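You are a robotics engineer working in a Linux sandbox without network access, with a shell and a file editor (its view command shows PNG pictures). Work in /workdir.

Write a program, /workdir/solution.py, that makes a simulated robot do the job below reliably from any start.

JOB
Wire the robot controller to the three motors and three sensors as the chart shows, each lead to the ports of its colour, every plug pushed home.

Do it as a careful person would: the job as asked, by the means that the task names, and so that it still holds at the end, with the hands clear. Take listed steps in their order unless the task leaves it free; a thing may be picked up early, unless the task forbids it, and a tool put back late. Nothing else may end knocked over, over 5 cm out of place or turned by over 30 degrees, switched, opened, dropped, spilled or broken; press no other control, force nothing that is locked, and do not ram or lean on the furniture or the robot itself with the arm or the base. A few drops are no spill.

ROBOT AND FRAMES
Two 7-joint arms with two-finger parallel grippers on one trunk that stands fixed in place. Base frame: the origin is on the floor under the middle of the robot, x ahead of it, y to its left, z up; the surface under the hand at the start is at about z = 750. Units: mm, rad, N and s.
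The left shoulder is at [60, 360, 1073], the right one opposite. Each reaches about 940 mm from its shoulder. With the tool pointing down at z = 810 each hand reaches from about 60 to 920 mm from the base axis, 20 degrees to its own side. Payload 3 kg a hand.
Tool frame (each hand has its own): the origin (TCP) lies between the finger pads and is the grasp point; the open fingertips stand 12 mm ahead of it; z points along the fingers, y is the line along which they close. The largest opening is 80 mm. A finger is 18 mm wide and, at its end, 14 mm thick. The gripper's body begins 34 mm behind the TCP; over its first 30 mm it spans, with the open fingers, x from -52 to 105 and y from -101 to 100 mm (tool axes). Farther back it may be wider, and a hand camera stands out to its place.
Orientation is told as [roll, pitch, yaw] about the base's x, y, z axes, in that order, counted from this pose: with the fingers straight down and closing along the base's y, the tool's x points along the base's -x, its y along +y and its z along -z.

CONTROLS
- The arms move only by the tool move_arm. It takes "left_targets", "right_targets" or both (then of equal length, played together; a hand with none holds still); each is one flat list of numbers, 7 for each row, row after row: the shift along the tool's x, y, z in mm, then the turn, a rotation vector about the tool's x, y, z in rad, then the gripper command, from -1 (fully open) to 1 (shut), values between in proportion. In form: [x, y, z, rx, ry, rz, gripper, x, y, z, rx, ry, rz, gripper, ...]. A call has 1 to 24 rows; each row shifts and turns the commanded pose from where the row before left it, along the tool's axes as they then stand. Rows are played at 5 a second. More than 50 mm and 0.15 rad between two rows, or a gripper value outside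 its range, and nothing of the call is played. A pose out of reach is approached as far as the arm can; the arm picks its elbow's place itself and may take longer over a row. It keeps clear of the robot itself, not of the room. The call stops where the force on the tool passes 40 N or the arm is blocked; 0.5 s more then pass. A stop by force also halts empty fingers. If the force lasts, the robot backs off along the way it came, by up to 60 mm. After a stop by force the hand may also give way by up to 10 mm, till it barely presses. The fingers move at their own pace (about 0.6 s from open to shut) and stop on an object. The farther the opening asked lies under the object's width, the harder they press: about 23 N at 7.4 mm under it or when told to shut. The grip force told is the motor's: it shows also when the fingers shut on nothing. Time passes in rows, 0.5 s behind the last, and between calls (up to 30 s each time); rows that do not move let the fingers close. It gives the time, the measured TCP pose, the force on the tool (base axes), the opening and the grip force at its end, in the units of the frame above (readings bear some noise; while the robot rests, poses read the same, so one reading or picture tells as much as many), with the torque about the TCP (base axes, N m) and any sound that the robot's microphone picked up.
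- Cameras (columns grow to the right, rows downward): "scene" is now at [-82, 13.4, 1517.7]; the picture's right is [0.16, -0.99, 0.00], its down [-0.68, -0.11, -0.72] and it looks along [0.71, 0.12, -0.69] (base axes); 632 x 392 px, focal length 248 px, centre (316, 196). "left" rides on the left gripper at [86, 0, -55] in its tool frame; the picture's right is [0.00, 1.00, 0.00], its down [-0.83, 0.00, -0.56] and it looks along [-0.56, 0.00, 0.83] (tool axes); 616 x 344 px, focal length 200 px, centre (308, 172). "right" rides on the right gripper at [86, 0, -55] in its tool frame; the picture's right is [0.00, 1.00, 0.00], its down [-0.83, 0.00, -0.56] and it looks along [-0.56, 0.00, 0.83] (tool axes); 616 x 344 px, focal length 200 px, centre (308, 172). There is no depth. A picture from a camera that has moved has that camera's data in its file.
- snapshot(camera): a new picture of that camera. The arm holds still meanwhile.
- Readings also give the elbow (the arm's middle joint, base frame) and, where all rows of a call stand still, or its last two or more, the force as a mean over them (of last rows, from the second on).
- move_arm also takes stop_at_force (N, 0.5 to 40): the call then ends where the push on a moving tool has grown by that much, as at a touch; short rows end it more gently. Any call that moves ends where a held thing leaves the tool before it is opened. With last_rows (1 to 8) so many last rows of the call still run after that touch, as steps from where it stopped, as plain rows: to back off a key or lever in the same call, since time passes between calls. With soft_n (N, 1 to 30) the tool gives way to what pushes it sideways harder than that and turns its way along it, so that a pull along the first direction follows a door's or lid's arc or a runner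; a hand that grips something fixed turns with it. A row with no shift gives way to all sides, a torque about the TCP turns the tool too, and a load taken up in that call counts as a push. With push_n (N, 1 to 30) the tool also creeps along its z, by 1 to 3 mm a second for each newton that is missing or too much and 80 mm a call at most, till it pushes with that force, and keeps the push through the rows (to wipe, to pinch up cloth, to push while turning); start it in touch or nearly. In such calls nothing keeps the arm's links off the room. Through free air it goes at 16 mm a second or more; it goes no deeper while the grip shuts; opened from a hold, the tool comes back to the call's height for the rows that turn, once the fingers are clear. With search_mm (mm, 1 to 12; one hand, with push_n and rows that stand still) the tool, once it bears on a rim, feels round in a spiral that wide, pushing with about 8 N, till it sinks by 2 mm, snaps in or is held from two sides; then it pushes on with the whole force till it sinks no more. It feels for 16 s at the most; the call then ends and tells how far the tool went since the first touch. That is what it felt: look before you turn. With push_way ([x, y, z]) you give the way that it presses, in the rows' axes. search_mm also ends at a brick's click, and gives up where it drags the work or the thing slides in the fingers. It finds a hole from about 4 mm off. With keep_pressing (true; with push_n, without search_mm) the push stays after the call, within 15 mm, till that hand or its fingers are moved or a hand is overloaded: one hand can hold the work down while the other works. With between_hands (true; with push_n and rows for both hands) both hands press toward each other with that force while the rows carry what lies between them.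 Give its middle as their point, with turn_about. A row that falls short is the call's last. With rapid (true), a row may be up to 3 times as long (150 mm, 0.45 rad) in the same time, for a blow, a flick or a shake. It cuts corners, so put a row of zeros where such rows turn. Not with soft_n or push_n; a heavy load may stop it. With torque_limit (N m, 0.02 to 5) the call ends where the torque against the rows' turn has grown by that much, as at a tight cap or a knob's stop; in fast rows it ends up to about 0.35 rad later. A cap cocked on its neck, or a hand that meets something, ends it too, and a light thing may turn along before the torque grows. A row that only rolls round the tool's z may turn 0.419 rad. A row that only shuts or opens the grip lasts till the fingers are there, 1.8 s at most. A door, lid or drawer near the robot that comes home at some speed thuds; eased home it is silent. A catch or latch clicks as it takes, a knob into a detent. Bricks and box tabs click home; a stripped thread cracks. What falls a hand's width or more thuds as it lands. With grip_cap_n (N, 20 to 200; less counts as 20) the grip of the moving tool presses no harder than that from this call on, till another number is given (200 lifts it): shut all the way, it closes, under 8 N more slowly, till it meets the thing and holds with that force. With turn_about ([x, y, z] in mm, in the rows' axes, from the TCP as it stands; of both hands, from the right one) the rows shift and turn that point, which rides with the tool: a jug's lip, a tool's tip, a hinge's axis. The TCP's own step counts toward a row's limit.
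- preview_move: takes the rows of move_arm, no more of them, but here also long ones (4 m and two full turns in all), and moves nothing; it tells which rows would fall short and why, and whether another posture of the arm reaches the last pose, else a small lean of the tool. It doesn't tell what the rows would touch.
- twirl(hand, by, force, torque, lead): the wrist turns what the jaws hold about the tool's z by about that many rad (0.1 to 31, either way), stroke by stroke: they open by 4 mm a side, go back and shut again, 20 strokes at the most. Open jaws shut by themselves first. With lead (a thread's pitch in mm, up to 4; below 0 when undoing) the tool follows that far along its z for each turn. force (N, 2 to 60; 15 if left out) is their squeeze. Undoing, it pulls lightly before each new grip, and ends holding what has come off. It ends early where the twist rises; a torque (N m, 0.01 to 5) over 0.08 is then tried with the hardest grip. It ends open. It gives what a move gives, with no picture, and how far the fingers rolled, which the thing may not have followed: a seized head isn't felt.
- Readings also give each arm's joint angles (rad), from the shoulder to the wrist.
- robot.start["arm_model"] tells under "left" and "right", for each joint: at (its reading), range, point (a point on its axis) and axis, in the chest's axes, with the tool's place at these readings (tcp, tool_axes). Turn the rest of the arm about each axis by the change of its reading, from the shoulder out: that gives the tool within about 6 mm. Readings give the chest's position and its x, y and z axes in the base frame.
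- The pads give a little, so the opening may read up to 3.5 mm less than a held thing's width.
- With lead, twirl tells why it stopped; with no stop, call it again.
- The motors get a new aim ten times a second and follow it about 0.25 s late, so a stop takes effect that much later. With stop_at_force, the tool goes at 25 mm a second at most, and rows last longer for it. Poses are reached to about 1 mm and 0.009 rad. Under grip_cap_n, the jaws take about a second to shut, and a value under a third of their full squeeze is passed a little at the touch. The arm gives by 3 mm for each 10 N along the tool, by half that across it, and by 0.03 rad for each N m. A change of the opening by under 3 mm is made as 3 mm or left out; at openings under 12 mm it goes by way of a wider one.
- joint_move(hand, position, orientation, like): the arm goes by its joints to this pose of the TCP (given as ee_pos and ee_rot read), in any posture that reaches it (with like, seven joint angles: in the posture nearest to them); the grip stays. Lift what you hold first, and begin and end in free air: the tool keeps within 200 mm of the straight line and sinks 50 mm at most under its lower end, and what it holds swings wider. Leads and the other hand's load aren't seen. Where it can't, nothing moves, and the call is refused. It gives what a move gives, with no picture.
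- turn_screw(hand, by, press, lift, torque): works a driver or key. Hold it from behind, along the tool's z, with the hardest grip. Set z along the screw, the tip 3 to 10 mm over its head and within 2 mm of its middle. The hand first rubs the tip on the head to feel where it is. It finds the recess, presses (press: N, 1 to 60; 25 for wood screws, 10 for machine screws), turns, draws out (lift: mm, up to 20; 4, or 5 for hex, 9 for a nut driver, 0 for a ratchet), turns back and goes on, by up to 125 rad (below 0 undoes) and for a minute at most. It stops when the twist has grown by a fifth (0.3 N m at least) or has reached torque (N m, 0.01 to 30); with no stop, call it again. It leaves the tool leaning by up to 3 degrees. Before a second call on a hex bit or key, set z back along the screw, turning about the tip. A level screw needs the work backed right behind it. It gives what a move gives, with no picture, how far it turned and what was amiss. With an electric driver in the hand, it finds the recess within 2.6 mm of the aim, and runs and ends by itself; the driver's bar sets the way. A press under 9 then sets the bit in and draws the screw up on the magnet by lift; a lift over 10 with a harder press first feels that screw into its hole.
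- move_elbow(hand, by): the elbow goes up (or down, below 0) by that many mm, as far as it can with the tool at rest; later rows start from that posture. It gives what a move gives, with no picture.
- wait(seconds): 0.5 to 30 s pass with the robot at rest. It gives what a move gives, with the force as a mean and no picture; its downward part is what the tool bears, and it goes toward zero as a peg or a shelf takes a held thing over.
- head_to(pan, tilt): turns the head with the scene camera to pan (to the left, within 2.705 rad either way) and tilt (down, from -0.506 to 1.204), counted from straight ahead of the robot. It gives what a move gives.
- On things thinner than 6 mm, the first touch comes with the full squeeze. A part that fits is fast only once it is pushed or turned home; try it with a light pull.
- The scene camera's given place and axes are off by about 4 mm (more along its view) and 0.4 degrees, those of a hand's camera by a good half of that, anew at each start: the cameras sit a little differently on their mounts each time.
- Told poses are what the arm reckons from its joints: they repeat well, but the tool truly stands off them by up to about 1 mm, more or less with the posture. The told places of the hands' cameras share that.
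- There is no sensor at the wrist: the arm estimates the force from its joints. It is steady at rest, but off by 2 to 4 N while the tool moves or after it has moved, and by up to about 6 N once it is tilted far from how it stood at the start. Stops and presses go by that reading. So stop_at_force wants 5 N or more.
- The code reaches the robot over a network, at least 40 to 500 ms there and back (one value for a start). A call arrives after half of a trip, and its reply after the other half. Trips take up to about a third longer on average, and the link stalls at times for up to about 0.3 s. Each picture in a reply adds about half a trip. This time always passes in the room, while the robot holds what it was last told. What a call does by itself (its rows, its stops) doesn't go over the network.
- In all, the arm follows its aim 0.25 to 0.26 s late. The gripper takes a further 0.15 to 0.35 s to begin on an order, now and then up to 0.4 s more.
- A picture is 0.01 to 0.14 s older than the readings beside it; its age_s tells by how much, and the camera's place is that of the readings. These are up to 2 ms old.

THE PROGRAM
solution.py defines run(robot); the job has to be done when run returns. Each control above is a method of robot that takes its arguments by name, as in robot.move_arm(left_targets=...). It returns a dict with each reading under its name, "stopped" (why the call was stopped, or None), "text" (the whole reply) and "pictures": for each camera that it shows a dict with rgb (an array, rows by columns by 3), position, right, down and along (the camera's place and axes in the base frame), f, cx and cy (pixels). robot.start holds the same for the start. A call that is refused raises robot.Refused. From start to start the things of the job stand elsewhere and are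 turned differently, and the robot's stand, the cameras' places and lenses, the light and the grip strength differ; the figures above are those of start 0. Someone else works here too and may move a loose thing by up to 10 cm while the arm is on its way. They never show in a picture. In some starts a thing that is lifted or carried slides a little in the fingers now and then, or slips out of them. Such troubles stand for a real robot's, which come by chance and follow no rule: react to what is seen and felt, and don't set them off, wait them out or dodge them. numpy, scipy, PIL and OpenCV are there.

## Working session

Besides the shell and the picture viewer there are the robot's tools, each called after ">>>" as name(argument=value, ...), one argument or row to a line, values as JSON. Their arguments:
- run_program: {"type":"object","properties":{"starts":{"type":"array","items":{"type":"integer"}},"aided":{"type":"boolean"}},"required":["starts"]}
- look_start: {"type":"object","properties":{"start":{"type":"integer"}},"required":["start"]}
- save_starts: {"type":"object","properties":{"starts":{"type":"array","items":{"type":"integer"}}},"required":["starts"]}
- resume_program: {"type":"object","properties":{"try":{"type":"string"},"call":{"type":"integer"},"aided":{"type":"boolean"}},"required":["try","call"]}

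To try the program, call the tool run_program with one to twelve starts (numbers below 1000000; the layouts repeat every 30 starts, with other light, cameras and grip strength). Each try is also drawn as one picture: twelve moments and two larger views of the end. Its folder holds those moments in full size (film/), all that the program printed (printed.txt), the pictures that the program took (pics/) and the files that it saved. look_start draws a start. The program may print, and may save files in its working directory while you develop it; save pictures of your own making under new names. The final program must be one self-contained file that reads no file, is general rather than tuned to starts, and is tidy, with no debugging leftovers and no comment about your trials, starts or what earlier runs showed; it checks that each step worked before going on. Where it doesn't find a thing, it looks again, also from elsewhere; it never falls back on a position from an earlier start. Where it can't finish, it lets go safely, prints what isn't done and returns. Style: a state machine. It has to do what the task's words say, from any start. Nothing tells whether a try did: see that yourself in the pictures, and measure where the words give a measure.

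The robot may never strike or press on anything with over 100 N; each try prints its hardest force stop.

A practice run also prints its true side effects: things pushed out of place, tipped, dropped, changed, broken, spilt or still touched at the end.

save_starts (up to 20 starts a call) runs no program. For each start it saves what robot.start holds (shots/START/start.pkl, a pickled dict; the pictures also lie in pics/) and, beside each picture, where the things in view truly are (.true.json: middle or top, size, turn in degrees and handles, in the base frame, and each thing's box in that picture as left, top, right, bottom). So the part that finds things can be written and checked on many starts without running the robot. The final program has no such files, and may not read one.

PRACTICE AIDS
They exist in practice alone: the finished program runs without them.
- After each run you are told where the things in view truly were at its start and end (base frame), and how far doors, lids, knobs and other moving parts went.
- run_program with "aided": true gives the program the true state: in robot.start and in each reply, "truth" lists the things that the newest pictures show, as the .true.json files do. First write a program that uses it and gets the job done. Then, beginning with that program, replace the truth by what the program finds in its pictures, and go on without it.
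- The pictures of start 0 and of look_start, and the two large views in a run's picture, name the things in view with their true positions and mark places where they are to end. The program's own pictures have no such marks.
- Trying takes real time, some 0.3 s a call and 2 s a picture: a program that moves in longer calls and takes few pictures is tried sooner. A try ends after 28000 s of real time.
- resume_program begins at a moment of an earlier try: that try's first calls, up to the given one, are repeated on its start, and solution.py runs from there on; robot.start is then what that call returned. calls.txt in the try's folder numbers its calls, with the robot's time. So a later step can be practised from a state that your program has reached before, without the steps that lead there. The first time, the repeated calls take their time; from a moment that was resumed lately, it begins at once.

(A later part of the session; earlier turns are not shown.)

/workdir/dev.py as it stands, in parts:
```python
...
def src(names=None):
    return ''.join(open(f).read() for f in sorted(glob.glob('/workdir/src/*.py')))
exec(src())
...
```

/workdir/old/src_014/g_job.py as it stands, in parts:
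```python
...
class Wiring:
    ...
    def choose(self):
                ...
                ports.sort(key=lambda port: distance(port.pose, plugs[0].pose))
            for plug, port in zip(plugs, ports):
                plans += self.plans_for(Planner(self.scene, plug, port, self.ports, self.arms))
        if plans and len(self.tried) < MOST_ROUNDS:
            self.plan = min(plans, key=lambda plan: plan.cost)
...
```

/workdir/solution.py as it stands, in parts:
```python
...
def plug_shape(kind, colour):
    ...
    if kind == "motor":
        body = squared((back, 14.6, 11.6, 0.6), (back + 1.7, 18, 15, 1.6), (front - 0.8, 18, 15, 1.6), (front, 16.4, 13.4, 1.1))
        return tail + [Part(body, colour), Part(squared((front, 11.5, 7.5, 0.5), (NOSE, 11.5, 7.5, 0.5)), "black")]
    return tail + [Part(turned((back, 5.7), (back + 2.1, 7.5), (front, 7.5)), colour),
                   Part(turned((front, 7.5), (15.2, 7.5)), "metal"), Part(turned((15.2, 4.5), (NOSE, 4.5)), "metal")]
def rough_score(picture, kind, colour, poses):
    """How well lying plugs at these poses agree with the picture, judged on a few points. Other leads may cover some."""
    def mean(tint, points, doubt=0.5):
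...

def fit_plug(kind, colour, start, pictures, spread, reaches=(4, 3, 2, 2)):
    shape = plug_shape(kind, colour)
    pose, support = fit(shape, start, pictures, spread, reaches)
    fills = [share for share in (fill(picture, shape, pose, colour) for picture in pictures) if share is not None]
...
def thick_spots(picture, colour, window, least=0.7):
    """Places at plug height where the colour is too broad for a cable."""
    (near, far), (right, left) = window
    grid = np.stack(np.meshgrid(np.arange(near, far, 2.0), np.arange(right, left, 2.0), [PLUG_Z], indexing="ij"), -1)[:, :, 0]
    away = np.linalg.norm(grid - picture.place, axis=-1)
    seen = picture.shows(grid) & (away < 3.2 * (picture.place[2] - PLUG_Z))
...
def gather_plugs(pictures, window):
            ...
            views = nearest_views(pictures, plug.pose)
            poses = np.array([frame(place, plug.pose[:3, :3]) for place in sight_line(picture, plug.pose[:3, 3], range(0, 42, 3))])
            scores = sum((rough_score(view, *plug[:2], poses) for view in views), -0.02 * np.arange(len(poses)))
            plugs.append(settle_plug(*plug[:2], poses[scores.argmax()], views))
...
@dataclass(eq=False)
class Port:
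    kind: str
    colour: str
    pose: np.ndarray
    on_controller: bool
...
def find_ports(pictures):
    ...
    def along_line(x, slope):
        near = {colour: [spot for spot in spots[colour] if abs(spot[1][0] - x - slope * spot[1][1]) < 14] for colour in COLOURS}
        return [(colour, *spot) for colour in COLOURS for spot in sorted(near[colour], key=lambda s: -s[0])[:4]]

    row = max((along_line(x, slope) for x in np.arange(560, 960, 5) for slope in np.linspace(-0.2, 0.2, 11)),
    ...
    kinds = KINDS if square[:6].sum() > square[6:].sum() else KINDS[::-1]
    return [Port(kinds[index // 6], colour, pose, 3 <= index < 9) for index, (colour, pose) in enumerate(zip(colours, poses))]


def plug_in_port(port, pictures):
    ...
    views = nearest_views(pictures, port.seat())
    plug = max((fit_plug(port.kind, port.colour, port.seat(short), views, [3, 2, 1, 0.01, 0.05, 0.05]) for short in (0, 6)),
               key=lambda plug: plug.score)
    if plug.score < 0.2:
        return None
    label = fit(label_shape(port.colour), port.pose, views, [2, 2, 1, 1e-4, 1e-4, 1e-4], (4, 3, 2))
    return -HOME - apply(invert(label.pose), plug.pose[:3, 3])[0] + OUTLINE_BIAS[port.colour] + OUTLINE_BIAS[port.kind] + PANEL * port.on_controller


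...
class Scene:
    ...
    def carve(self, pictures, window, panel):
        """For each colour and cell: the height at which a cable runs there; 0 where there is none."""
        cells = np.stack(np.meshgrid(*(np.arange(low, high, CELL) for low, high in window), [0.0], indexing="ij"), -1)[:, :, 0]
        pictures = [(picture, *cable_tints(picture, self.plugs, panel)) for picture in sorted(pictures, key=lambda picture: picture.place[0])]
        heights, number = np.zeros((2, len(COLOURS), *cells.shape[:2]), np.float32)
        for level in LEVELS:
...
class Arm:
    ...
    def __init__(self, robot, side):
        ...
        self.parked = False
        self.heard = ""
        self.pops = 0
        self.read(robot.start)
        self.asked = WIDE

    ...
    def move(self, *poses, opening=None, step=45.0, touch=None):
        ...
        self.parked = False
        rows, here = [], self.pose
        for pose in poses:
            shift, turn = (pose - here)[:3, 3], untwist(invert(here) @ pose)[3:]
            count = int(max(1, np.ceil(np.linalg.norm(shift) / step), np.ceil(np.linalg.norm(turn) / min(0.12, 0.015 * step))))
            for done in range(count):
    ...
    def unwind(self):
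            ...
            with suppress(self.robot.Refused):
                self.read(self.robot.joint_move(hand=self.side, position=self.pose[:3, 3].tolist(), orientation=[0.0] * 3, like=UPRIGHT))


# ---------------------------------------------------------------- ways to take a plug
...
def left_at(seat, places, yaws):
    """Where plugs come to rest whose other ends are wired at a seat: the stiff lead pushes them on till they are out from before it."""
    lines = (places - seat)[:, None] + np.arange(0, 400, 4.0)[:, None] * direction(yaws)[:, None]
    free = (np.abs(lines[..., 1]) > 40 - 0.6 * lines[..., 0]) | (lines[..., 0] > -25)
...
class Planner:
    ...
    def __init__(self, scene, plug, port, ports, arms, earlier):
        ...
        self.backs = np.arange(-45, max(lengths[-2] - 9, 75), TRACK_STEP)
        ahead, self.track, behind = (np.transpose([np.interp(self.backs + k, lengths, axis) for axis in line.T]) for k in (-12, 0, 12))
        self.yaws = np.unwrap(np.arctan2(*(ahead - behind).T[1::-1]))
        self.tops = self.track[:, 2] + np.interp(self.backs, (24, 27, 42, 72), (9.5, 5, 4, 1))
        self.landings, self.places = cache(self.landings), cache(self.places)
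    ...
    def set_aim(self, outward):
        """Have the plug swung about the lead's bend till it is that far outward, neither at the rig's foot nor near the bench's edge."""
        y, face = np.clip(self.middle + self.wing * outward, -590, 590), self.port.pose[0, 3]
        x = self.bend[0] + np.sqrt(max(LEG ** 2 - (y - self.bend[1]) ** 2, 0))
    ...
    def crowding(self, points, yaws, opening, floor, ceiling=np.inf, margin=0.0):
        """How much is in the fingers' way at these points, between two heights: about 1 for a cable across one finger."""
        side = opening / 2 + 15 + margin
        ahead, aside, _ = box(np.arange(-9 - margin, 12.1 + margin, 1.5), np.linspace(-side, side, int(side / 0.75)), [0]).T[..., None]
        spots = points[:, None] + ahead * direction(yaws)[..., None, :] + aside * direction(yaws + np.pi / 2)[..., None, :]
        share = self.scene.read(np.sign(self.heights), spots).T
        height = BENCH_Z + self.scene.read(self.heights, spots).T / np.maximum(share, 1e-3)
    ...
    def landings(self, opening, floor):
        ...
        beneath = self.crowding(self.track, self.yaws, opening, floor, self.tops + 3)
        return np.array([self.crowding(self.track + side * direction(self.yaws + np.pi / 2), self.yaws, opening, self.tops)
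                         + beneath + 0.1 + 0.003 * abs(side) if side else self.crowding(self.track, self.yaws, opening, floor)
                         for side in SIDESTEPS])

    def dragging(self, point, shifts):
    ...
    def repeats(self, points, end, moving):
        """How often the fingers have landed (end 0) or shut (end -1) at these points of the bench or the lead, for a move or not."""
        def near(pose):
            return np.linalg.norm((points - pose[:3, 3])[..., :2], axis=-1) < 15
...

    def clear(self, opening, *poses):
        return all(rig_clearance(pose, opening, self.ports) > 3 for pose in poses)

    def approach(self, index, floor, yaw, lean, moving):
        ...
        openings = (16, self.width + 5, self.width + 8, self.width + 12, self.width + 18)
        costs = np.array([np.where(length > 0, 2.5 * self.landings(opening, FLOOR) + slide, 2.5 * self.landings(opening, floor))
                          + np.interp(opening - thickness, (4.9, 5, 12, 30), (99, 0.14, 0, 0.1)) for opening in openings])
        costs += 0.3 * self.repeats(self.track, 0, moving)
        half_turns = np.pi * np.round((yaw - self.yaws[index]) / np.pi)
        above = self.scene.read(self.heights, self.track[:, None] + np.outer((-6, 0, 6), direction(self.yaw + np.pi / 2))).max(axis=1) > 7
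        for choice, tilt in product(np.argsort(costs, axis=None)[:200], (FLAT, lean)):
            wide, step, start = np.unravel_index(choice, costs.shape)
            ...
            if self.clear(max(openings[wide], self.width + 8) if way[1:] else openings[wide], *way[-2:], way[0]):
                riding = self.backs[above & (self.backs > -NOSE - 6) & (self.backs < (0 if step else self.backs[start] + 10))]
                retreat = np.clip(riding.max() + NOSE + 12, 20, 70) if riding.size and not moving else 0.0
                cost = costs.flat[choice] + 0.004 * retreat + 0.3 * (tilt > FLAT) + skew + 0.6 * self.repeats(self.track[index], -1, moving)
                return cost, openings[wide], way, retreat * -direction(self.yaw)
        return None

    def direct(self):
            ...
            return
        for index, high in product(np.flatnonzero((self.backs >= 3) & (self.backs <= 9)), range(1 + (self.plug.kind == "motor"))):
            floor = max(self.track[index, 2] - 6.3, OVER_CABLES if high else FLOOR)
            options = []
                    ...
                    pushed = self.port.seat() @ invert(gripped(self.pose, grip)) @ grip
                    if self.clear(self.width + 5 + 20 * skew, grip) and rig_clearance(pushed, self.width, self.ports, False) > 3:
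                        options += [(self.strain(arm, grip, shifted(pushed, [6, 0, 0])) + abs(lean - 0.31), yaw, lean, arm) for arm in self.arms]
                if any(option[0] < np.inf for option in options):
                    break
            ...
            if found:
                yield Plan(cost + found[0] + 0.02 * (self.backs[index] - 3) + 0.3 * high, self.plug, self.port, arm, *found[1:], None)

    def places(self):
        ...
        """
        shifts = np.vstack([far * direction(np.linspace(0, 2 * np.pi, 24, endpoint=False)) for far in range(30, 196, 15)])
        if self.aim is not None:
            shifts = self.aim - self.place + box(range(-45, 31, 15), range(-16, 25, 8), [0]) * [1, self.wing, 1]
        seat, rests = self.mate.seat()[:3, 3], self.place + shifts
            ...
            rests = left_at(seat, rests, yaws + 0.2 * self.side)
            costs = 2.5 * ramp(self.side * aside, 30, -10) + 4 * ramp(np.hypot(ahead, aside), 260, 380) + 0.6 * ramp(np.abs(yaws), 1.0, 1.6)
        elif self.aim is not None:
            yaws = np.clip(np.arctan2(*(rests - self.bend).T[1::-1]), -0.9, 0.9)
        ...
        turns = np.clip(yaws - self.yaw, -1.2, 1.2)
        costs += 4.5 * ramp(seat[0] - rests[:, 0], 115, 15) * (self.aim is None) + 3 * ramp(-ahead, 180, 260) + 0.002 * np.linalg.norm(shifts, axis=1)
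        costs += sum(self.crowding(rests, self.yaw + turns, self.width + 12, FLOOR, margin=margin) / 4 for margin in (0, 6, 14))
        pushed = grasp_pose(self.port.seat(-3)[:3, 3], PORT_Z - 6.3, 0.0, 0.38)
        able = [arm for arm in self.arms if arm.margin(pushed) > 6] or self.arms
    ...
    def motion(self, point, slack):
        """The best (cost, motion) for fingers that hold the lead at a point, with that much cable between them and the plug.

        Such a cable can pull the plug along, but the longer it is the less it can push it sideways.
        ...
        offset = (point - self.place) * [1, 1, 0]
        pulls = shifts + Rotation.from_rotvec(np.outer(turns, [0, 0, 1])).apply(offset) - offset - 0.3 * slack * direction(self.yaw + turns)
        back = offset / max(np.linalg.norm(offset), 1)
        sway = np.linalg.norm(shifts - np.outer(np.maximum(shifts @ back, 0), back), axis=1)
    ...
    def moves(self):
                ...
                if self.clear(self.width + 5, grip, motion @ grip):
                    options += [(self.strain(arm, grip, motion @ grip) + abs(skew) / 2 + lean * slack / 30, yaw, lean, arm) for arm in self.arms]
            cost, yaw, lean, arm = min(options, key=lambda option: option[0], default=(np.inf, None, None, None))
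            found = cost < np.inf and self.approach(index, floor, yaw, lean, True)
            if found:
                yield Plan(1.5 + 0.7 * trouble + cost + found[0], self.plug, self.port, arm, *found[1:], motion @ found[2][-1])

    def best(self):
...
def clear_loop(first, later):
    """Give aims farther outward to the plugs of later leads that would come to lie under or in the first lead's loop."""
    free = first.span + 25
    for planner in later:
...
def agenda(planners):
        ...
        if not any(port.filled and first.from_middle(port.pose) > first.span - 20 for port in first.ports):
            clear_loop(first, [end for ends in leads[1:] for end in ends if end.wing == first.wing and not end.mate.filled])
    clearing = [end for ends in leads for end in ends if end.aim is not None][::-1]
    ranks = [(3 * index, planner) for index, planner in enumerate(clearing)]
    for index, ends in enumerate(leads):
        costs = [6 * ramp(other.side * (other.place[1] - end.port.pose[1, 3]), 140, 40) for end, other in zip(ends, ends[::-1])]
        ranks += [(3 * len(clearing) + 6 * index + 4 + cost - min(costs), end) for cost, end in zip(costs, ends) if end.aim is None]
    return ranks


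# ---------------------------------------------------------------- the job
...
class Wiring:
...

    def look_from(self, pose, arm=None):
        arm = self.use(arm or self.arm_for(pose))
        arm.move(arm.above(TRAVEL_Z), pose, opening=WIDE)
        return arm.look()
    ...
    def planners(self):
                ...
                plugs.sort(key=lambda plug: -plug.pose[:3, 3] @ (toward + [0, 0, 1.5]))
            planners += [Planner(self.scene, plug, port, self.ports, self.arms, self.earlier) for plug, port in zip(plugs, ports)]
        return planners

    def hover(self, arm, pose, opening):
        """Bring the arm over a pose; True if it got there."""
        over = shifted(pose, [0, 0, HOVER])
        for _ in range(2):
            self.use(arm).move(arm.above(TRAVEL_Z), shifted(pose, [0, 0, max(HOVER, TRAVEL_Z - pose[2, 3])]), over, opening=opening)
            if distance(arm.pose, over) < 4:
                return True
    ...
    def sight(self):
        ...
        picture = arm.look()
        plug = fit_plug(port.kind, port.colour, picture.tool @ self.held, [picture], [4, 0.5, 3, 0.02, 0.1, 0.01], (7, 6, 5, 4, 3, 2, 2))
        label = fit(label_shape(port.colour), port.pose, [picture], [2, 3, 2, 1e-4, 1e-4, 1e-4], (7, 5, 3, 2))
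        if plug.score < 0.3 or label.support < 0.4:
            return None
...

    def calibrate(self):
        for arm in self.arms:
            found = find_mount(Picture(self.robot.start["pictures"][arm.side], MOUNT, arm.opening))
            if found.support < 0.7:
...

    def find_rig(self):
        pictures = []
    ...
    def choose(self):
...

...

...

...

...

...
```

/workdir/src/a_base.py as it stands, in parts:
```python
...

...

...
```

```bash
cd /workdir && cat > tidy.py <<'E'
import glob
files={f:open(f).read() for f in sorted(glob.glob('src/*.py'))}
def R(old,new):
    hits=[f for f,s in files.items() if old in s]
    assert len(hits)==1 and files[hits[0]].count(old)==1,(old,hits)
    files[hits[0]]=files[hits[0]].replace(old,new)

# ---- base
R('''def frame(position=(0, 0, 0), turn=None):''','''def frame(position=(0, 0, 0), turn=None):''')
R('''def box(xs, ys, zs):
    return np.array(list(product(xs, ys, zs)), float)
''','''def box(xs, ys, zs):
    """The points made of every combination of these coordinates."""
    return np.array(list(product(xs, ys, zs)), float)


def lattice(window, step, height):
    """A level grid of points over a window (x range, y range)."""
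    xs, ys = (np.arange(low, high, step) for low, high in window)
    return np.stack(np.meshgrid(xs, ys, [height], indexing="ij"), -1)[:, :, 0]
''')
R('''def ramp(value, low, high):
''','''def ramp(value, low, high):
    """0 at low, 1 at high, and level beyond."""
''')
# ---- plugs
R('''        body = squared((back, 14.6, 11.6, 0.6), (back + 1.7, 18, 15, 1.6), (front - 0.8, 18, 15, 1.6), (front, 16.4, 13.4, 1.1))
''','''        body = squared((back, 14.6, 11.6, 0.6), (back + 1.7, 18, 15, 1.6),
                       (front - 0.8, 18, 15, 1.6), (front, 16.4, 13.4, 1.1))
''')
R('''"""How well lying plugs at these poses agree with the picture, judged on a few points. Other leads may cover some."""''',
  '''"""How well plugs at these poses agree with the picture, judged on a few points. Other leads may cover some."""''')
R('''    (near, far), (right, left) = window
    grid = np.stack(np.meshgrid(np.arange(near, far, 2.0), np.arange(right, left, 2.0), [PLUG_Z], indexing="ij"), -1)[:, :, 0]
''','''    grid = lattice(window, 2.0, PLUG_Z)
''')
R('''            poses = np.array([frame(place, plug.pose[:3, :3]) for place in sight_line(picture, plug.pose[:3, 3], range(0, 42, 3))])
''','''            poses = every_pose(sight_line(picture, plug.pose[:3, 3], range(0, 42, 3)), [plug.pose[:3, :3]])
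''')
R('''def fit_plug(kind, colour, start, pictures, spread, reaches=(4, 3, 2, 2)):
''','''def fit_plug(kind, colour, start, pictures, spread, reaches=(4, 3, 2, 2)):
    """The plug that fits the pictures near the start pose, scored by its edges and its colours."""
''')
# ---- rig
R('''        near = {colour: [spot for spot in spots[colour] if abs(spot[1][0] - x - slope * spot[1][1]) < 14] for colour in COLOURS}
''','''        near = {colour: [spot for spot in spots[colour] if abs(spot[1][0] - x - slope * spot[1][1]) < 14]
                for colour in COLOURS}
''')
R('''    return [Port(kinds[index // 6], colour, pose, 3 <= index < 9) for index, (colour, pose) in enumerate(zip(colours, poses))]
''','''    return [Port(kinds[index // 6], colours[index], pose, 3 <= index < 9) for index, pose in enumerate(poses)]
''')
R('''    plug = max((fit_plug(port.kind, port.colour, port.seat(short), views, [3, 2, 1, 0.01, 0.05, 0.05]) for short in (0, 6)),
               key=lambda plug: plug.score)
''','''    plug = max((fit_plug(port.kind, port.colour, port.seat(short), views, [3, 2, 1, 0.01, 0.05, 0.05])
                for short in (0, 6)), key=lambda plug: plug.score)
''')
R('''    return -HOME - apply(invert(label.pose), plug.pose[:3, 3])[0] + OUTLINE_BIAS[port.colour] + OUTLINE_BIAS[port.kind] + PANEL * port.on_controller
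''','''    short = -HOME - apply(invert(label.pose), plug.pose[:3, 3])[0]
    return short + OUTLINE_BIAS[port.colour] + OUTLINE_BIAS[port.kind] + PANEL * port.on_controller
''')
R('''class Port:
''','''class Port:
    """A socket on the controller, a motor or a sensor. Its label's colour is that of the lead it takes."""

''')
# ---- map
R('''        cells = np.stack(np.meshgrid(*(np.arange(low, high, CELL) for low, high in window), [0.0], indexing="ij"), -1)[:, :, 0]
        pictures = [(picture, *cable_tints(picture, self.plugs, panel)) for picture in sorted(pictures, key=lambda picture: picture.place[0])]
''','''        cells = lattice(window, CELL, 0.0)
        pictures = [(picture, *cable_tints(picture, self.plugs, panel))
                    for picture in sorted(pictures, key=lambda picture: picture.place[0])]
''')
# ---- arm
R('''        self.heard = ""
        for first in range(0, len(rows), 24):
            targets = [float(value) for row in rows[first:first + 24] for value in (*row, 1 - min(self.asked, WIDE) / 40)]
''','''        """Play any number of rows at the opening last asked; True if nothing stopped the hand."""
        self.heard = ""
        jaws = 1 - min(self.asked, WIDE) / 40
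        for first in range(0, len(rows), 24):
            targets = [float(value) for row in rows[first:first + 24] for value in (*row, jaws)]
''')
R('''        rows, here = [], self.pose
''','''        rows, here, turn_step = [], self.pose, min(0.12, 0.015 * step)
''')
R('''np.ceil(np.linalg.norm(turn) / min(0.12, 0.015 * step))))''','''np.ceil(np.linalg.norm(turn) / turn_step)))''')
R('''                self.read(self.robot.joint_move(hand=self.side, position=self.pose[:3, 3].tolist(), orientation=[0.0] * 3, like=UPRIGHT))
''','''                self.read(self.robot.joint_move(hand=self.side, position=self.pose[:3, 3].tolist(),
                                                orientation=[0.0] * 3, like=UPRIGHT))
''')
# ---- plan
R('''    """Where plugs come to rest whose other ends are wired at a seat: the stiff lead pushes them on till they are out from before it."""
''','''    """Where plugs come to rest whose other ends are wired at a seat.

    The stiff lead pushes them on till they are out from before it.
    """
''')
R('''        ahead, self.track, behind = (np.transpose([np.interp(self.backs + k, lengths, axis) for axis in line.T]) for k in (-12, 0, 12))
''','''        ahead, self.track, behind = (np.transpose([np.interp(self.backs + k, lengths, axis) for axis in line.T])
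                                     for k in (-12, 0, 12))
''')
R('''        """Have the plug swung about the lead's bend till it is that far outward, neither at the rig's foot nor near the bench's edge."""
''','''        """Have the plug swung that far outward about the lead's bend, clear of the rig and the bench's edge."""
''')
R('''        """How much is in the fingers' way at these points, between two heights: about 1 for a cable across one finger."""
        side = opening / 2 + 15 + margin
        ahead, aside, _ = box(np.arange(-9 - margin, 12.1 + margin, 1.5), np.linspace(-side, side, int(side / 0.75)), [0]).T[..., None]
        spots = points[:, None] + ahead * direction(yaws)[..., None, :] + aside * direction(yaws + np.pi / 2)[..., None, :]
''','''        """How much is in the fingers' way at these points, between two heights: about 1 for a cable under a finger."""
        side = opening / 2 + 15 + margin
        print_ = box(np.arange(-9 - margin, 12.1 + margin, 1.5), np.linspace(-side, side, int(side / 0.75)), [0])
        ahead, aside, _ = print_.T[..., None]
        forward, leftward = direction(yaws)[..., None, :], direction(yaws + np.pi / 2)[..., None, :]
        spots = points[:, None] + ahead * forward + aside * leftward
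'''.replace('print_','footprint'))
R('''        return np.array([self.crowding(self.track + side * direction(self.yaws + np.pi / 2), self.yaws, opening, self.tops)
                         + beneath + 0.1 + 0.003 * abs(side) if side else self.crowding(self.track, self.yaws, opening, floor)
                         for side in SIDESTEPS])
''','''        leftward = direction(self.yaws + np.pi / 2)
        beside = [self.crowding(self.track + side * leftward, self.yaws, opening, self.tops)
                  + beneath + 0.1 + 0.003 * abs(side) for side in SIDESTEPS[1:]]
        return np.array([self.crowding(self.track, self.yaws, opening, floor)] + beside)
''')
R('''        """How often the fingers have landed (end 0) or shut (end -1) at these points of the bench or the lead, for a move or not."""
''','''        """How often the fingers have landed (end 0) or shut (end -1) at these points of the bench or of the lead."""
''')
R('''        costs = np.array([np.where(length > 0, 2.5 * self.landings(opening, FLOOR) + slide, 2.5 * self.landings(opening, floor))
                          + np.interp(opening - thickness, (4.9, 5, 12, 30), (99, 0.14, 0, 0.1)) for opening in openings])
''','''        costs = np.array([np.where(length > 0, 2.5 * self.landings(opening, FLOOR) + slide,
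                                   2.5 * self.landings(opening, floor))
                          + np.interp(opening - thickness, (4.9, 5, 12, 30), (99, 0.14, 0, 0.1))
                          for opening in openings])
''')
R('''        above = self.scene.read(self.heights, self.track[:, None] + np.outer((-6, 0, 6), direction(self.yaw + np.pi / 2))).max(axis=1) > 7
''','''        strip = self.track[:, None] + np.outer((-6, 0, 6), direction(self.yaw + np.pi / 2))
        covered = (self.scene.read(self.heights, strip).max(axis=1) > 7) & (self.backs > -NOSE - 6)
''')
R('''                riding = self.backs[above & (self.backs > -NOSE - 6) & (self.backs < (0 if step else self.backs[start] + 10))]
''','''                riding = self.backs[covered & (self.backs < (0 if step else self.backs[start] + 10))]
''')
R('''                cost = costs.flat[choice] + 0.004 * retreat + 0.3 * (tilt > FLAT) + skew + 0.6 * self.repeats(self.track[index], -1, moving)
''','''                cost = costs.flat[choice] + 0.004 * retreat + 0.3 * (tilt > FLAT) + skew
                cost += 0.6 * self.repeats(self.track[index], -1, moving)
''')
R('''        for index, high in product(np.flatnonzero((self.backs >= 3) & (self.backs <= 9)), range(1 + (self.plug.kind == "motor"))):
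''','''        on_body = np.flatnonzero((self.backs >= 3) & (self.backs <= 9))
        for index, high in product(on_body, (False, True) if self.plug.kind == "motor" else (False,)):
''')
R('''                    if self.clear(self.width + 5 + 20 * skew, grip) and rig_clearance(pushed, self.width, self.ports, False) > 3:
                        options += [(self.strain(arm, grip, shifted(pushed, [6, 0, 0])) + abs(lean - 0.31), yaw, lean, arm) for arm in self.arms]
''','''                    if (self.clear(self.width + 5 + 20 * skew, grip)
                            and rig_clearance(pushed, self.width, self.ports, False) > 3):
                        beyond = shifted(pushed, [6, 0, 0])
                        options += [(self.strain(arm, grip, beyond) + abs(lean - 0.31), yaw, lean, arm)
                                    for arm in self.arms]
''')
R('''                yield Plan(cost + found[0] + 0.02 * (self.backs[index] - 3) + 0.3 * high, self.plug, self.port, arm, *found[1:], None)
''','''                cost = cost + found[0] + 0.02 * (self.backs[index] - 3) + 0.3 * high
                yield Plan(cost, self.plug, self.port, arm, *found[1:], None)
''')
R('''        shifts = np.vstack([far * direction(np.linspace(0, 2 * np.pi, 24, endpoint=False)) for far in range(30, 196, 15)])
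        if self.aim is not None:
''','''        if self.aim is None:
            around = direction(np.linspace(0, 2 * np.pi, 24, endpoint=False))
            shifts = np.vstack([far * around for far in range(30, 196, 15)])
        else:
''')
R('''            costs = 2.5 * ramp(self.side * aside, 30, -10) + 4 * ramp(np.hypot(ahead, aside), 260, 380) + 0.6 * ramp(np.abs(yaws), 1.0, 1.6)
''','''            costs = (2.5 * ramp(self.side * aside, 30, -10) + 4 * ramp(np.hypot(ahead, aside), 260, 380)
                     + 0.6 * ramp(np.abs(yaws), 1.0, 1.6))
''')
R('''        costs += 4.5 * ramp(seat[0] - rests[:, 0], 115, 15) * (self.aim is None) + 3 * ramp(-ahead, 180, 260) + 0.002 * np.linalg.norm(shifts, axis=1)
        costs += sum(self.crowding(rests, self.yaw + turns, self.width + 12, FLOOR, margin=margin) / 4 for margin in (0, 6, 14))
''','''        costs += (4.5 * ramp(seat[0] - rests[:, 0], 115, 15) * (self.aim is None) + 3 * ramp(-ahead, 180, 260)
                  + 0.002 * np.linalg.norm(shifts, axis=1))
        costs += sum(self.crowding(rests, self.yaw + turns, self.width + 12, FLOOR, margin=margin) / 4
                     for margin in (0, 6, 14))
''')
R('''        """The best (cost, motion) for fingers that hold the lead at a point, with that much cable between them and the plug.
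''','''        """The best (cost, motion) for fingers that hold the lead at a point, with that much cable up to the plug.
''')
R('''        pulls = shifts + Rotation.from_rotvec(np.outer(turns, [0, 0, 1])).apply(offset) - offset - 0.3 * slack * direction(self.yaw + turns)
''','''        swung = Rotation.from_rotvec(np.outer(turns, [0, 0, 1])).apply(offset)
        pulls = shifts + swung - offset - 0.3 * slack * direction(self.yaw + turns)
''')
R('''                    options += [(self.strain(arm, grip, motion @ grip) + abs(skew) / 2 + lean * slack / 30, yaw, lean, arm) for arm in self.arms]
''','''                    awkward = abs(skew) / 2 + lean * slack / 30
                    options += [(self.strain(arm, grip, motion @ grip) + awkward, yaw, lean, arm) for arm in self.arms]
''')
R('''                yield Plan(1.5 + 0.7 * trouble + cost + found[0], self.plug, self.port, arm, *found[1:], motion @ found[2][-1])
''','''                cost = 1.5 + 0.7 * trouble + cost + found[0]
                yield Plan(cost, self.plug, self.port, arm, *found[1:], motion @ found[2][-1])
''')
R('''    """Give aims farther outward to the plugs of later leads that would come to lie under or in the first lead's loop."""
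''','''    """Give aims farther outward to the plugs of later leads that would lie under or in the first lead's loop."""
''')
R('''            clear_loop(first, [end for ends in leads[1:] for end in ends if end.wing == first.wing and not end.mate.filled])
''','''            later = [end for ends in leads[1:] for end in ends if end.wing == first.wing and not end.mate.filled]
            clear_loop(first, later)
''')
R('''        costs = [6 * ramp(other.side * (other.place[1] - end.port.pose[1, 3]), 140, 40) for end, other in zip(ends, ends[::-1])]
        ranks += [(3 * len(clearing) + 6 * index + 4 + cost - min(costs), end) for cost, end in zip(costs, ends) if end.aim is None]
''','''        costs = [6 * ramp(other.side * (other.place[1] - end.port.pose[1, 3]), 140, 40)
                 for end, other in zip(ends, ends[::-1])]
        rank = 3 * len(clearing) + 6 * index + 4
        ranks += [(rank + cost - min(costs), end) for cost, end in zip(costs, ends) if end.aim is None]
''')
R('''    def clear(self, opening, *poses):
''','''    def clear(self, opening, *poses):
        """Whether the hand keeps off the rig at all these poses."""
''')
# ---- job
R('''            planners += [Planner(self.scene, plug, port, self.ports, self.arms, self.earlier) for plug, port in zip(plugs, ports)]
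''','''            for plug, port in zip(plugs, ports):
                planners.append(Planner(self.scene, plug, port, self.ports, self.arms, self.earlier))
''')
R('''        over = shifted(pose, [0, 0, HOVER])
        for _ in range(2):
            self.use(arm).move(arm.above(TRAVEL_Z), shifted(pose, [0, 0, max(HOVER, TRAVEL_Z - pose[2, 3])]), over, opening=opening)
''','''        high, over = shifted(pose, [0, 0, max(HOVER, TRAVEL_Z - pose[2, 3])]), shifted(pose, [0, 0, HOVER])
        for _ in range(2):
            self.use(arm).move(arm.above(TRAVEL_Z), high, over, opening=opening)
''')
R('''        plug = fit_plug(port.kind, port.colour, picture.tool @ self.held, [picture], [4, 0.5, 3, 0.02, 0.1, 0.01], (7, 6, 5, 4, 3, 2, 2))
''','''        plug = fit_plug(port.kind, port.colour, picture.tool @ self.held, [picture],
                        [4, 0.5, 3, 0.02, 0.1, 0.01], (7, 6, 5, 4, 3, 2, 2))
''')
R('''        self.columns = self.columns_over([plug.pose for plug in self.scene.loose] + [port.pose for port in self.ports if not port.home]
                                         + [self.plan.goal] * (self.plan.goal is not None))
''','''        pending = [plug.pose for plug in self.scene.loose] + [port.pose for port in self.ports if not port.home]
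        self.columns = self.columns_over(pending if self.plan.goal is None else pending + [self.plan.goal])
''')
R('''            way = [shifted(pose, (now - before)[:3, 3]) for pose in plan.way[:-1]] + [now @ invert(before) @ plan.way[-1]]
            self.plan = plan._replace(way=way, plug=plan.plug._replace(pose=now @ invert(before) @ plan.plug.pose))
''','''            change = now @ invert(before)
            way = [shifted(pose, (now - before)[:3, 3]) for pose in plan.way[:-1]] + [change @ plan.way[-1]]
            self.plan = plan._replace(way=way, plug=plan.plug._replace(pose=change @ plan.plug.pose))
''')
R('''"""Draw the plug out from under what lies on it, then go sideways, which opens the lead's bend, then to the port."""''',
  '''"""Draw the plug out from under what lies on it, go sideways to open the lead's bend, then go to the port."""''')
R('''        pictures = [self.look_from(hand_pose([port.pose[0, 3] - 30, port.pose[1, 3], TRAVEL_Z], 0, np.radians(15))) for port in ports]
''','''        pictures = [self.look_from(hand_pose([port.pose[0, 3] - 30, port.pose[1, 3], TRAVEL_Z], 0, np.radians(15)))
                    for port in ports]
''')
R('''    def calibrate(self):
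''','''    def calibrate(self):
        """Find how each camera sits on its hand."""
''')
R('''    def find_rig(self):
''','''    def find_rig(self):
        """Find the twelve ports by their labels, from more places as long as one is missing."""
''')
R('''    def insert(self):
''','''    def insert(self):
        """Push the plug in till it snaps home. Where it doesn't, draw back and aim anew, a little higher or lower."""
''')
R('''    def release(self):
''','''    def release(self):
        """Ease off the push, open, and leave the plug upward and backward."""
''')
R('''    def finish(self):
''','''    def finish(self):
        """Tell what is left undone, and take the hands clear."""
''')
R('''    def look_from(self, pose, arm=None):
''','''    def look_from(self, pose, arm=None):
        """A picture taken with an open hand at that pose."""
''')
R('''"""Wire a robot controller to three motors and three sensors.

''','''"""Wire a robot controller to three motors and three sensors.

Square plugs are for the motors and round ones for the sensors; each lead joins the two ports of
its kind that are labelled in its colour. The class Wiring at the end is the state machine.

''')
for f,s in files.items():
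    s=s.strip('\n')+'\n'
    if not f.endswith('a_base.py'): s='\n\n'+s
    open(f,'w').write(s)
E
python tidy.py && ./build.sh final && awk 'length>120 {print FNR": "$0}' solution.py; grep -c '' solution.py; python - <<'E'
import re
s=open('/workdir/solution.py').read()
print('4 newlines:',len(re.findall(r'\n{4,}',s)),'trailing:',len(re.findall(r' +\n',s)))
print([l for l in s.splitlines() if re.search(r'open\(|pickle|truth|print\(|import ',l)])
E
cat t26.py; cat dev.py | head -60
```

```text
1540 solution.py
1540
4 newlines: 0 trailing: 0
['from collections import namedtuple', 'from contextlib import suppress', 'from dataclasses import dataclass', 'from enum import Enum, auto', 'from functools import cache', 'from itertools import product', 'import cv2', 'import numpy as np', 'from scipy.ndimage import gaussian_filter1d, uniform_filter1d', 'from scipy.spatial.transform import Rotation', '                print(f"A call was refused: {refusal}")', '            print("Not done: the controller, motors and sensors were not found.")', '                print(f"Not done: the {port} is not pushed home.")']
import sys
from dev import *
from t14 import arms
from rv import rounds
nm=lambda p:f"{p.colour[0]}{p.kind[0]}{'DC'[p.on_controller]}"
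for spec in sys.argv[1:]:
    run,st,ks=spec.split(':'); R=rounds(run,st)
    for k in map(int,ks.split(',')):
        r=R[k]; W=Wiring.__new__(Wiring); W.arms=arms; W.arm=arms[0]; W.earlier=[]; W.searches=0
        W.ports=[Port(*p,filled=f,home=f) for p,f in zip(r['ports'],r['filled'])]
        W.scene=Scene([pic(run,st,n) for n in r['pics']],W.ports); W.choose()
        print(st,k,nm(W.port),W.plan.plug.pose[:3,3],round(W.plan.cost,2),'MV' if W.plan.goal is not None else '', '| was',r['text'][:40])
import glob, pickle, json, numpy as np, cv2
from mont import mont
def src(names=None):
    return ''.join(open(f).read() for f in sorted(glob.glob('/workdir/src/*.py')))
exec(src())
np.set_printoptions(precision=2,suppress=True,linewidth=200)
def show(pic,items,centre=None,half=(40,30),zoom=6,gam=0.8):
    """items: list of (world points, colour); crop about centre, flipped upright"""
    im=(np.clip(pic.rgb/1.9,0,1)**gam*255).astype(np.uint8)
    if centre is None: x0=y0=0; H,W=im.shape[:2]
    else:
        c=pic.project(centre).astype(int); W,H=2*half[0],2*half[1]
        x0=int(np.clip(c[0]-half[0],0,616-W)); y0=int(np.clip(c[1]-half[1],0,344-H))
    im=cv2.resize(im[y0:y0+H,x0:x0+W],None,fx=zoom,fy=zoom,interpolation=cv2.INTER_CUBIC)
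    for X,col in items:
        for q in (pic.project(X).reshape(-1,2)+0.5-[x0,y0])*zoom-0.5:
            cv2.circle(im,tuple(np.round(q).astype(int).tolist()),1 if zoom>2 else 0,col,-1)
    return np.ascontiguousarray(im[::-1,::-1])
def items(shape,pose,pic,trace=None,col=(255,255,255)):
    return [(apply(pose,p),col) for p,n,t in (trace or outline)(shape,pose,pic)]
def survey(st):
    import glob
    d=glob.glob(f'/workdir/runs/010_start{st}/survey.pkl')[0]
    S=pickle.load(open(d,'rb'))
    s0=pickle.load(open(f'/workdir/shots/{st}/start.pkl','rb'))
    mounts={h:find_mount(Picture(s0['pictures'][h],MOUNT,80.0)).pose for h in ('left','right')}
    for s in S: s['P']=Picture(s['pic'],mounts[s['hand']],s['read'][s['hand']+'_width'])
    return S
def tintmap(p):
    im=np.zeros(p.rgb.shape,np.float32)
    for n,c in dict(red=(255,0,0),yellow=(255,255,0),blue=(0,100,255),bench=(0,90,0),black=(120,0,120)).items():
        im+=p.tint(n)[...,None]*np.array(c)
    im[p.hidden>0]=im[p.hidden>0]*0.5+60
    return np.ascontiguousarray(np.clip(im,0,255).astype(np.uint8)[::-1,::-1])
def rundir(run,st): return glob.glob(f'/workdir/runs/{int(run):03d}_start{st}*')[0] if not glob.glob(f'/workdir/runs/{int(run):03d}_start{st}') else f'/workdir/runs/{int(run):03d}_start{st}'
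def pic(run,st,n):
    d=pickle.load(open(f'{rundir(run,st)}/p{n:03d}.pkl','rb'))
    p=Picture(d['shot'],d['mount'],d['opening']); p.truth=d['truth']; p.raw=d['shot']['rgb']; return p
def truth(p,name='plug'):
    t=p.truth['things'] if isinstance(p.truth,dict) else p.truth
    return [(x['name'],x['centre'],x.get('yaw',-90)+90,x.get('tilt')) for x in t if name in x['name']]
import re
def surveys(run,st):
    """list of (call, [pic numbers]) for each SURVEY; and ports"""
    out=[];state=None;ports=None
    for l in open(rundir(run,st)+'/log.txt'):
        m=re.match(r'([A-Z_]+) call (\d+)',l)
        if m:
            state=m.group(1)
            if state=='SURVEY': out.append((int(m.group(2)),[]))
        if l.startswith('  ports'): ports=eval(l[7:])
        m=re.match(r'     pic (\d+)',l)
        if m and state=='SURVEY': out[-1][1].append(int(m.group(1)))
    C={'r':'red','y':'yellow','b':'blue'};K={'m':'motor','s':'sensor'}
    return out,[Port(K[n[1]],C[n[0]],frame([*xy,PORT_Z]),3<=i<9) for i,(n,xy) in enumerate(ports)]
RGB={'red':(255,40,40),'yellow':(255,230,0),'blue':(60,120,255)}
def mapimg(M,zoom=3,pts=()):
    im=np.zeros(M.cables['red'].shape+(3,),np.float32)+25
    for c in COLOURS:
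        t=M.cables[c]; im+=(t>0)[...,None]*np.array(RGB[c])*0.6+(t[...,None]/50)*110
```

```bash
cd /workdir && cat > t27.py <<'E'
import sys, pickle, importlib.util, numpy as np
import dev
from rv import rounds
def load(path,name):
    spec=importlib.util.spec_from_file_location(name,path); m=importlib.util.module_from_spec(spec); sys.modules[name]=m; spec.loader.exec_module(m); return m
A=load('old/final_before_tidy.py','A'); B=load('solution.py','B')
def plans(M,run,st,r):
    arms=[]
    for side,sign in (('left',1),('right',-1)):
        a=M.Arm.__new__(M.Arm); a.side=side; a.sign=sign; arms.append(a)
    W=M.Wiring.__new__(M.Wiring); W.arms=arms; W.arm=arms[0]; W.earlier=[]; W.searches=0
    W.ports=[M.Port(*p,filled=f,home=f) for p,f in zip(r['ports'],r['filled'])]
    pics=[]
    for n in r['pics']:
        d=pickle.load(open(f'{dev.rundir(run,st)}/p{n:03d}.pkl','rb')); pics.append(M.Picture(d['shot'],d['mount'],d['opening']))
    W.scene=M.Scene(pics,W.ports); out=[]
    for _ in range(2):
        W.choose(); p=W.plan
        out+=[p.cost,p.opening,p.arm.sign,*np.ravel(p.way),*p.retreat,*(np.ravel(p.goal) if p.goal is not None else []),*sorted(W.columns)]
    out+=[M.plug_in_port(q,pics) or 0 for q in W.ports if q.filled]
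    return np.array(out,float)
for run,st,ks in (('029','132',(0,4,10,15)),('029','145',(2,9,14,18)),('029','136',(1,7,12))):
    R=rounds(run,st)
    for k in ks:
        if k>=len(R): continue
        a,b=plans(A,run,st,R[k]),plans(B,run,st,R[k])
        print(st,k,a.shape==b.shape and float(np.abs(a-b).max()),flush=True)
E
time python t27.py
```

```text
132 0 0.0
132 4 0.0
132 10 0.0
132 15 0.0
145 2 0.0
145 9 0.0
145 14 0.0
145 18 0.0
136 1 0.0
136 7 0.0
136 12 0.0
real	4m57.478s
user	5m41.061s
sys	0m5.570s
```

```bash
cd /workdir && cp -r src old/src_030 && cp solution.py old/final_030.py && df -h . | tail -1 && free -m | head -2
```

```text
/dev/vda        252G   18G   65G  22% /
               total        used        free      shared  buff/cache   available
Mem:            3984         415        3146          13         696        3569
```

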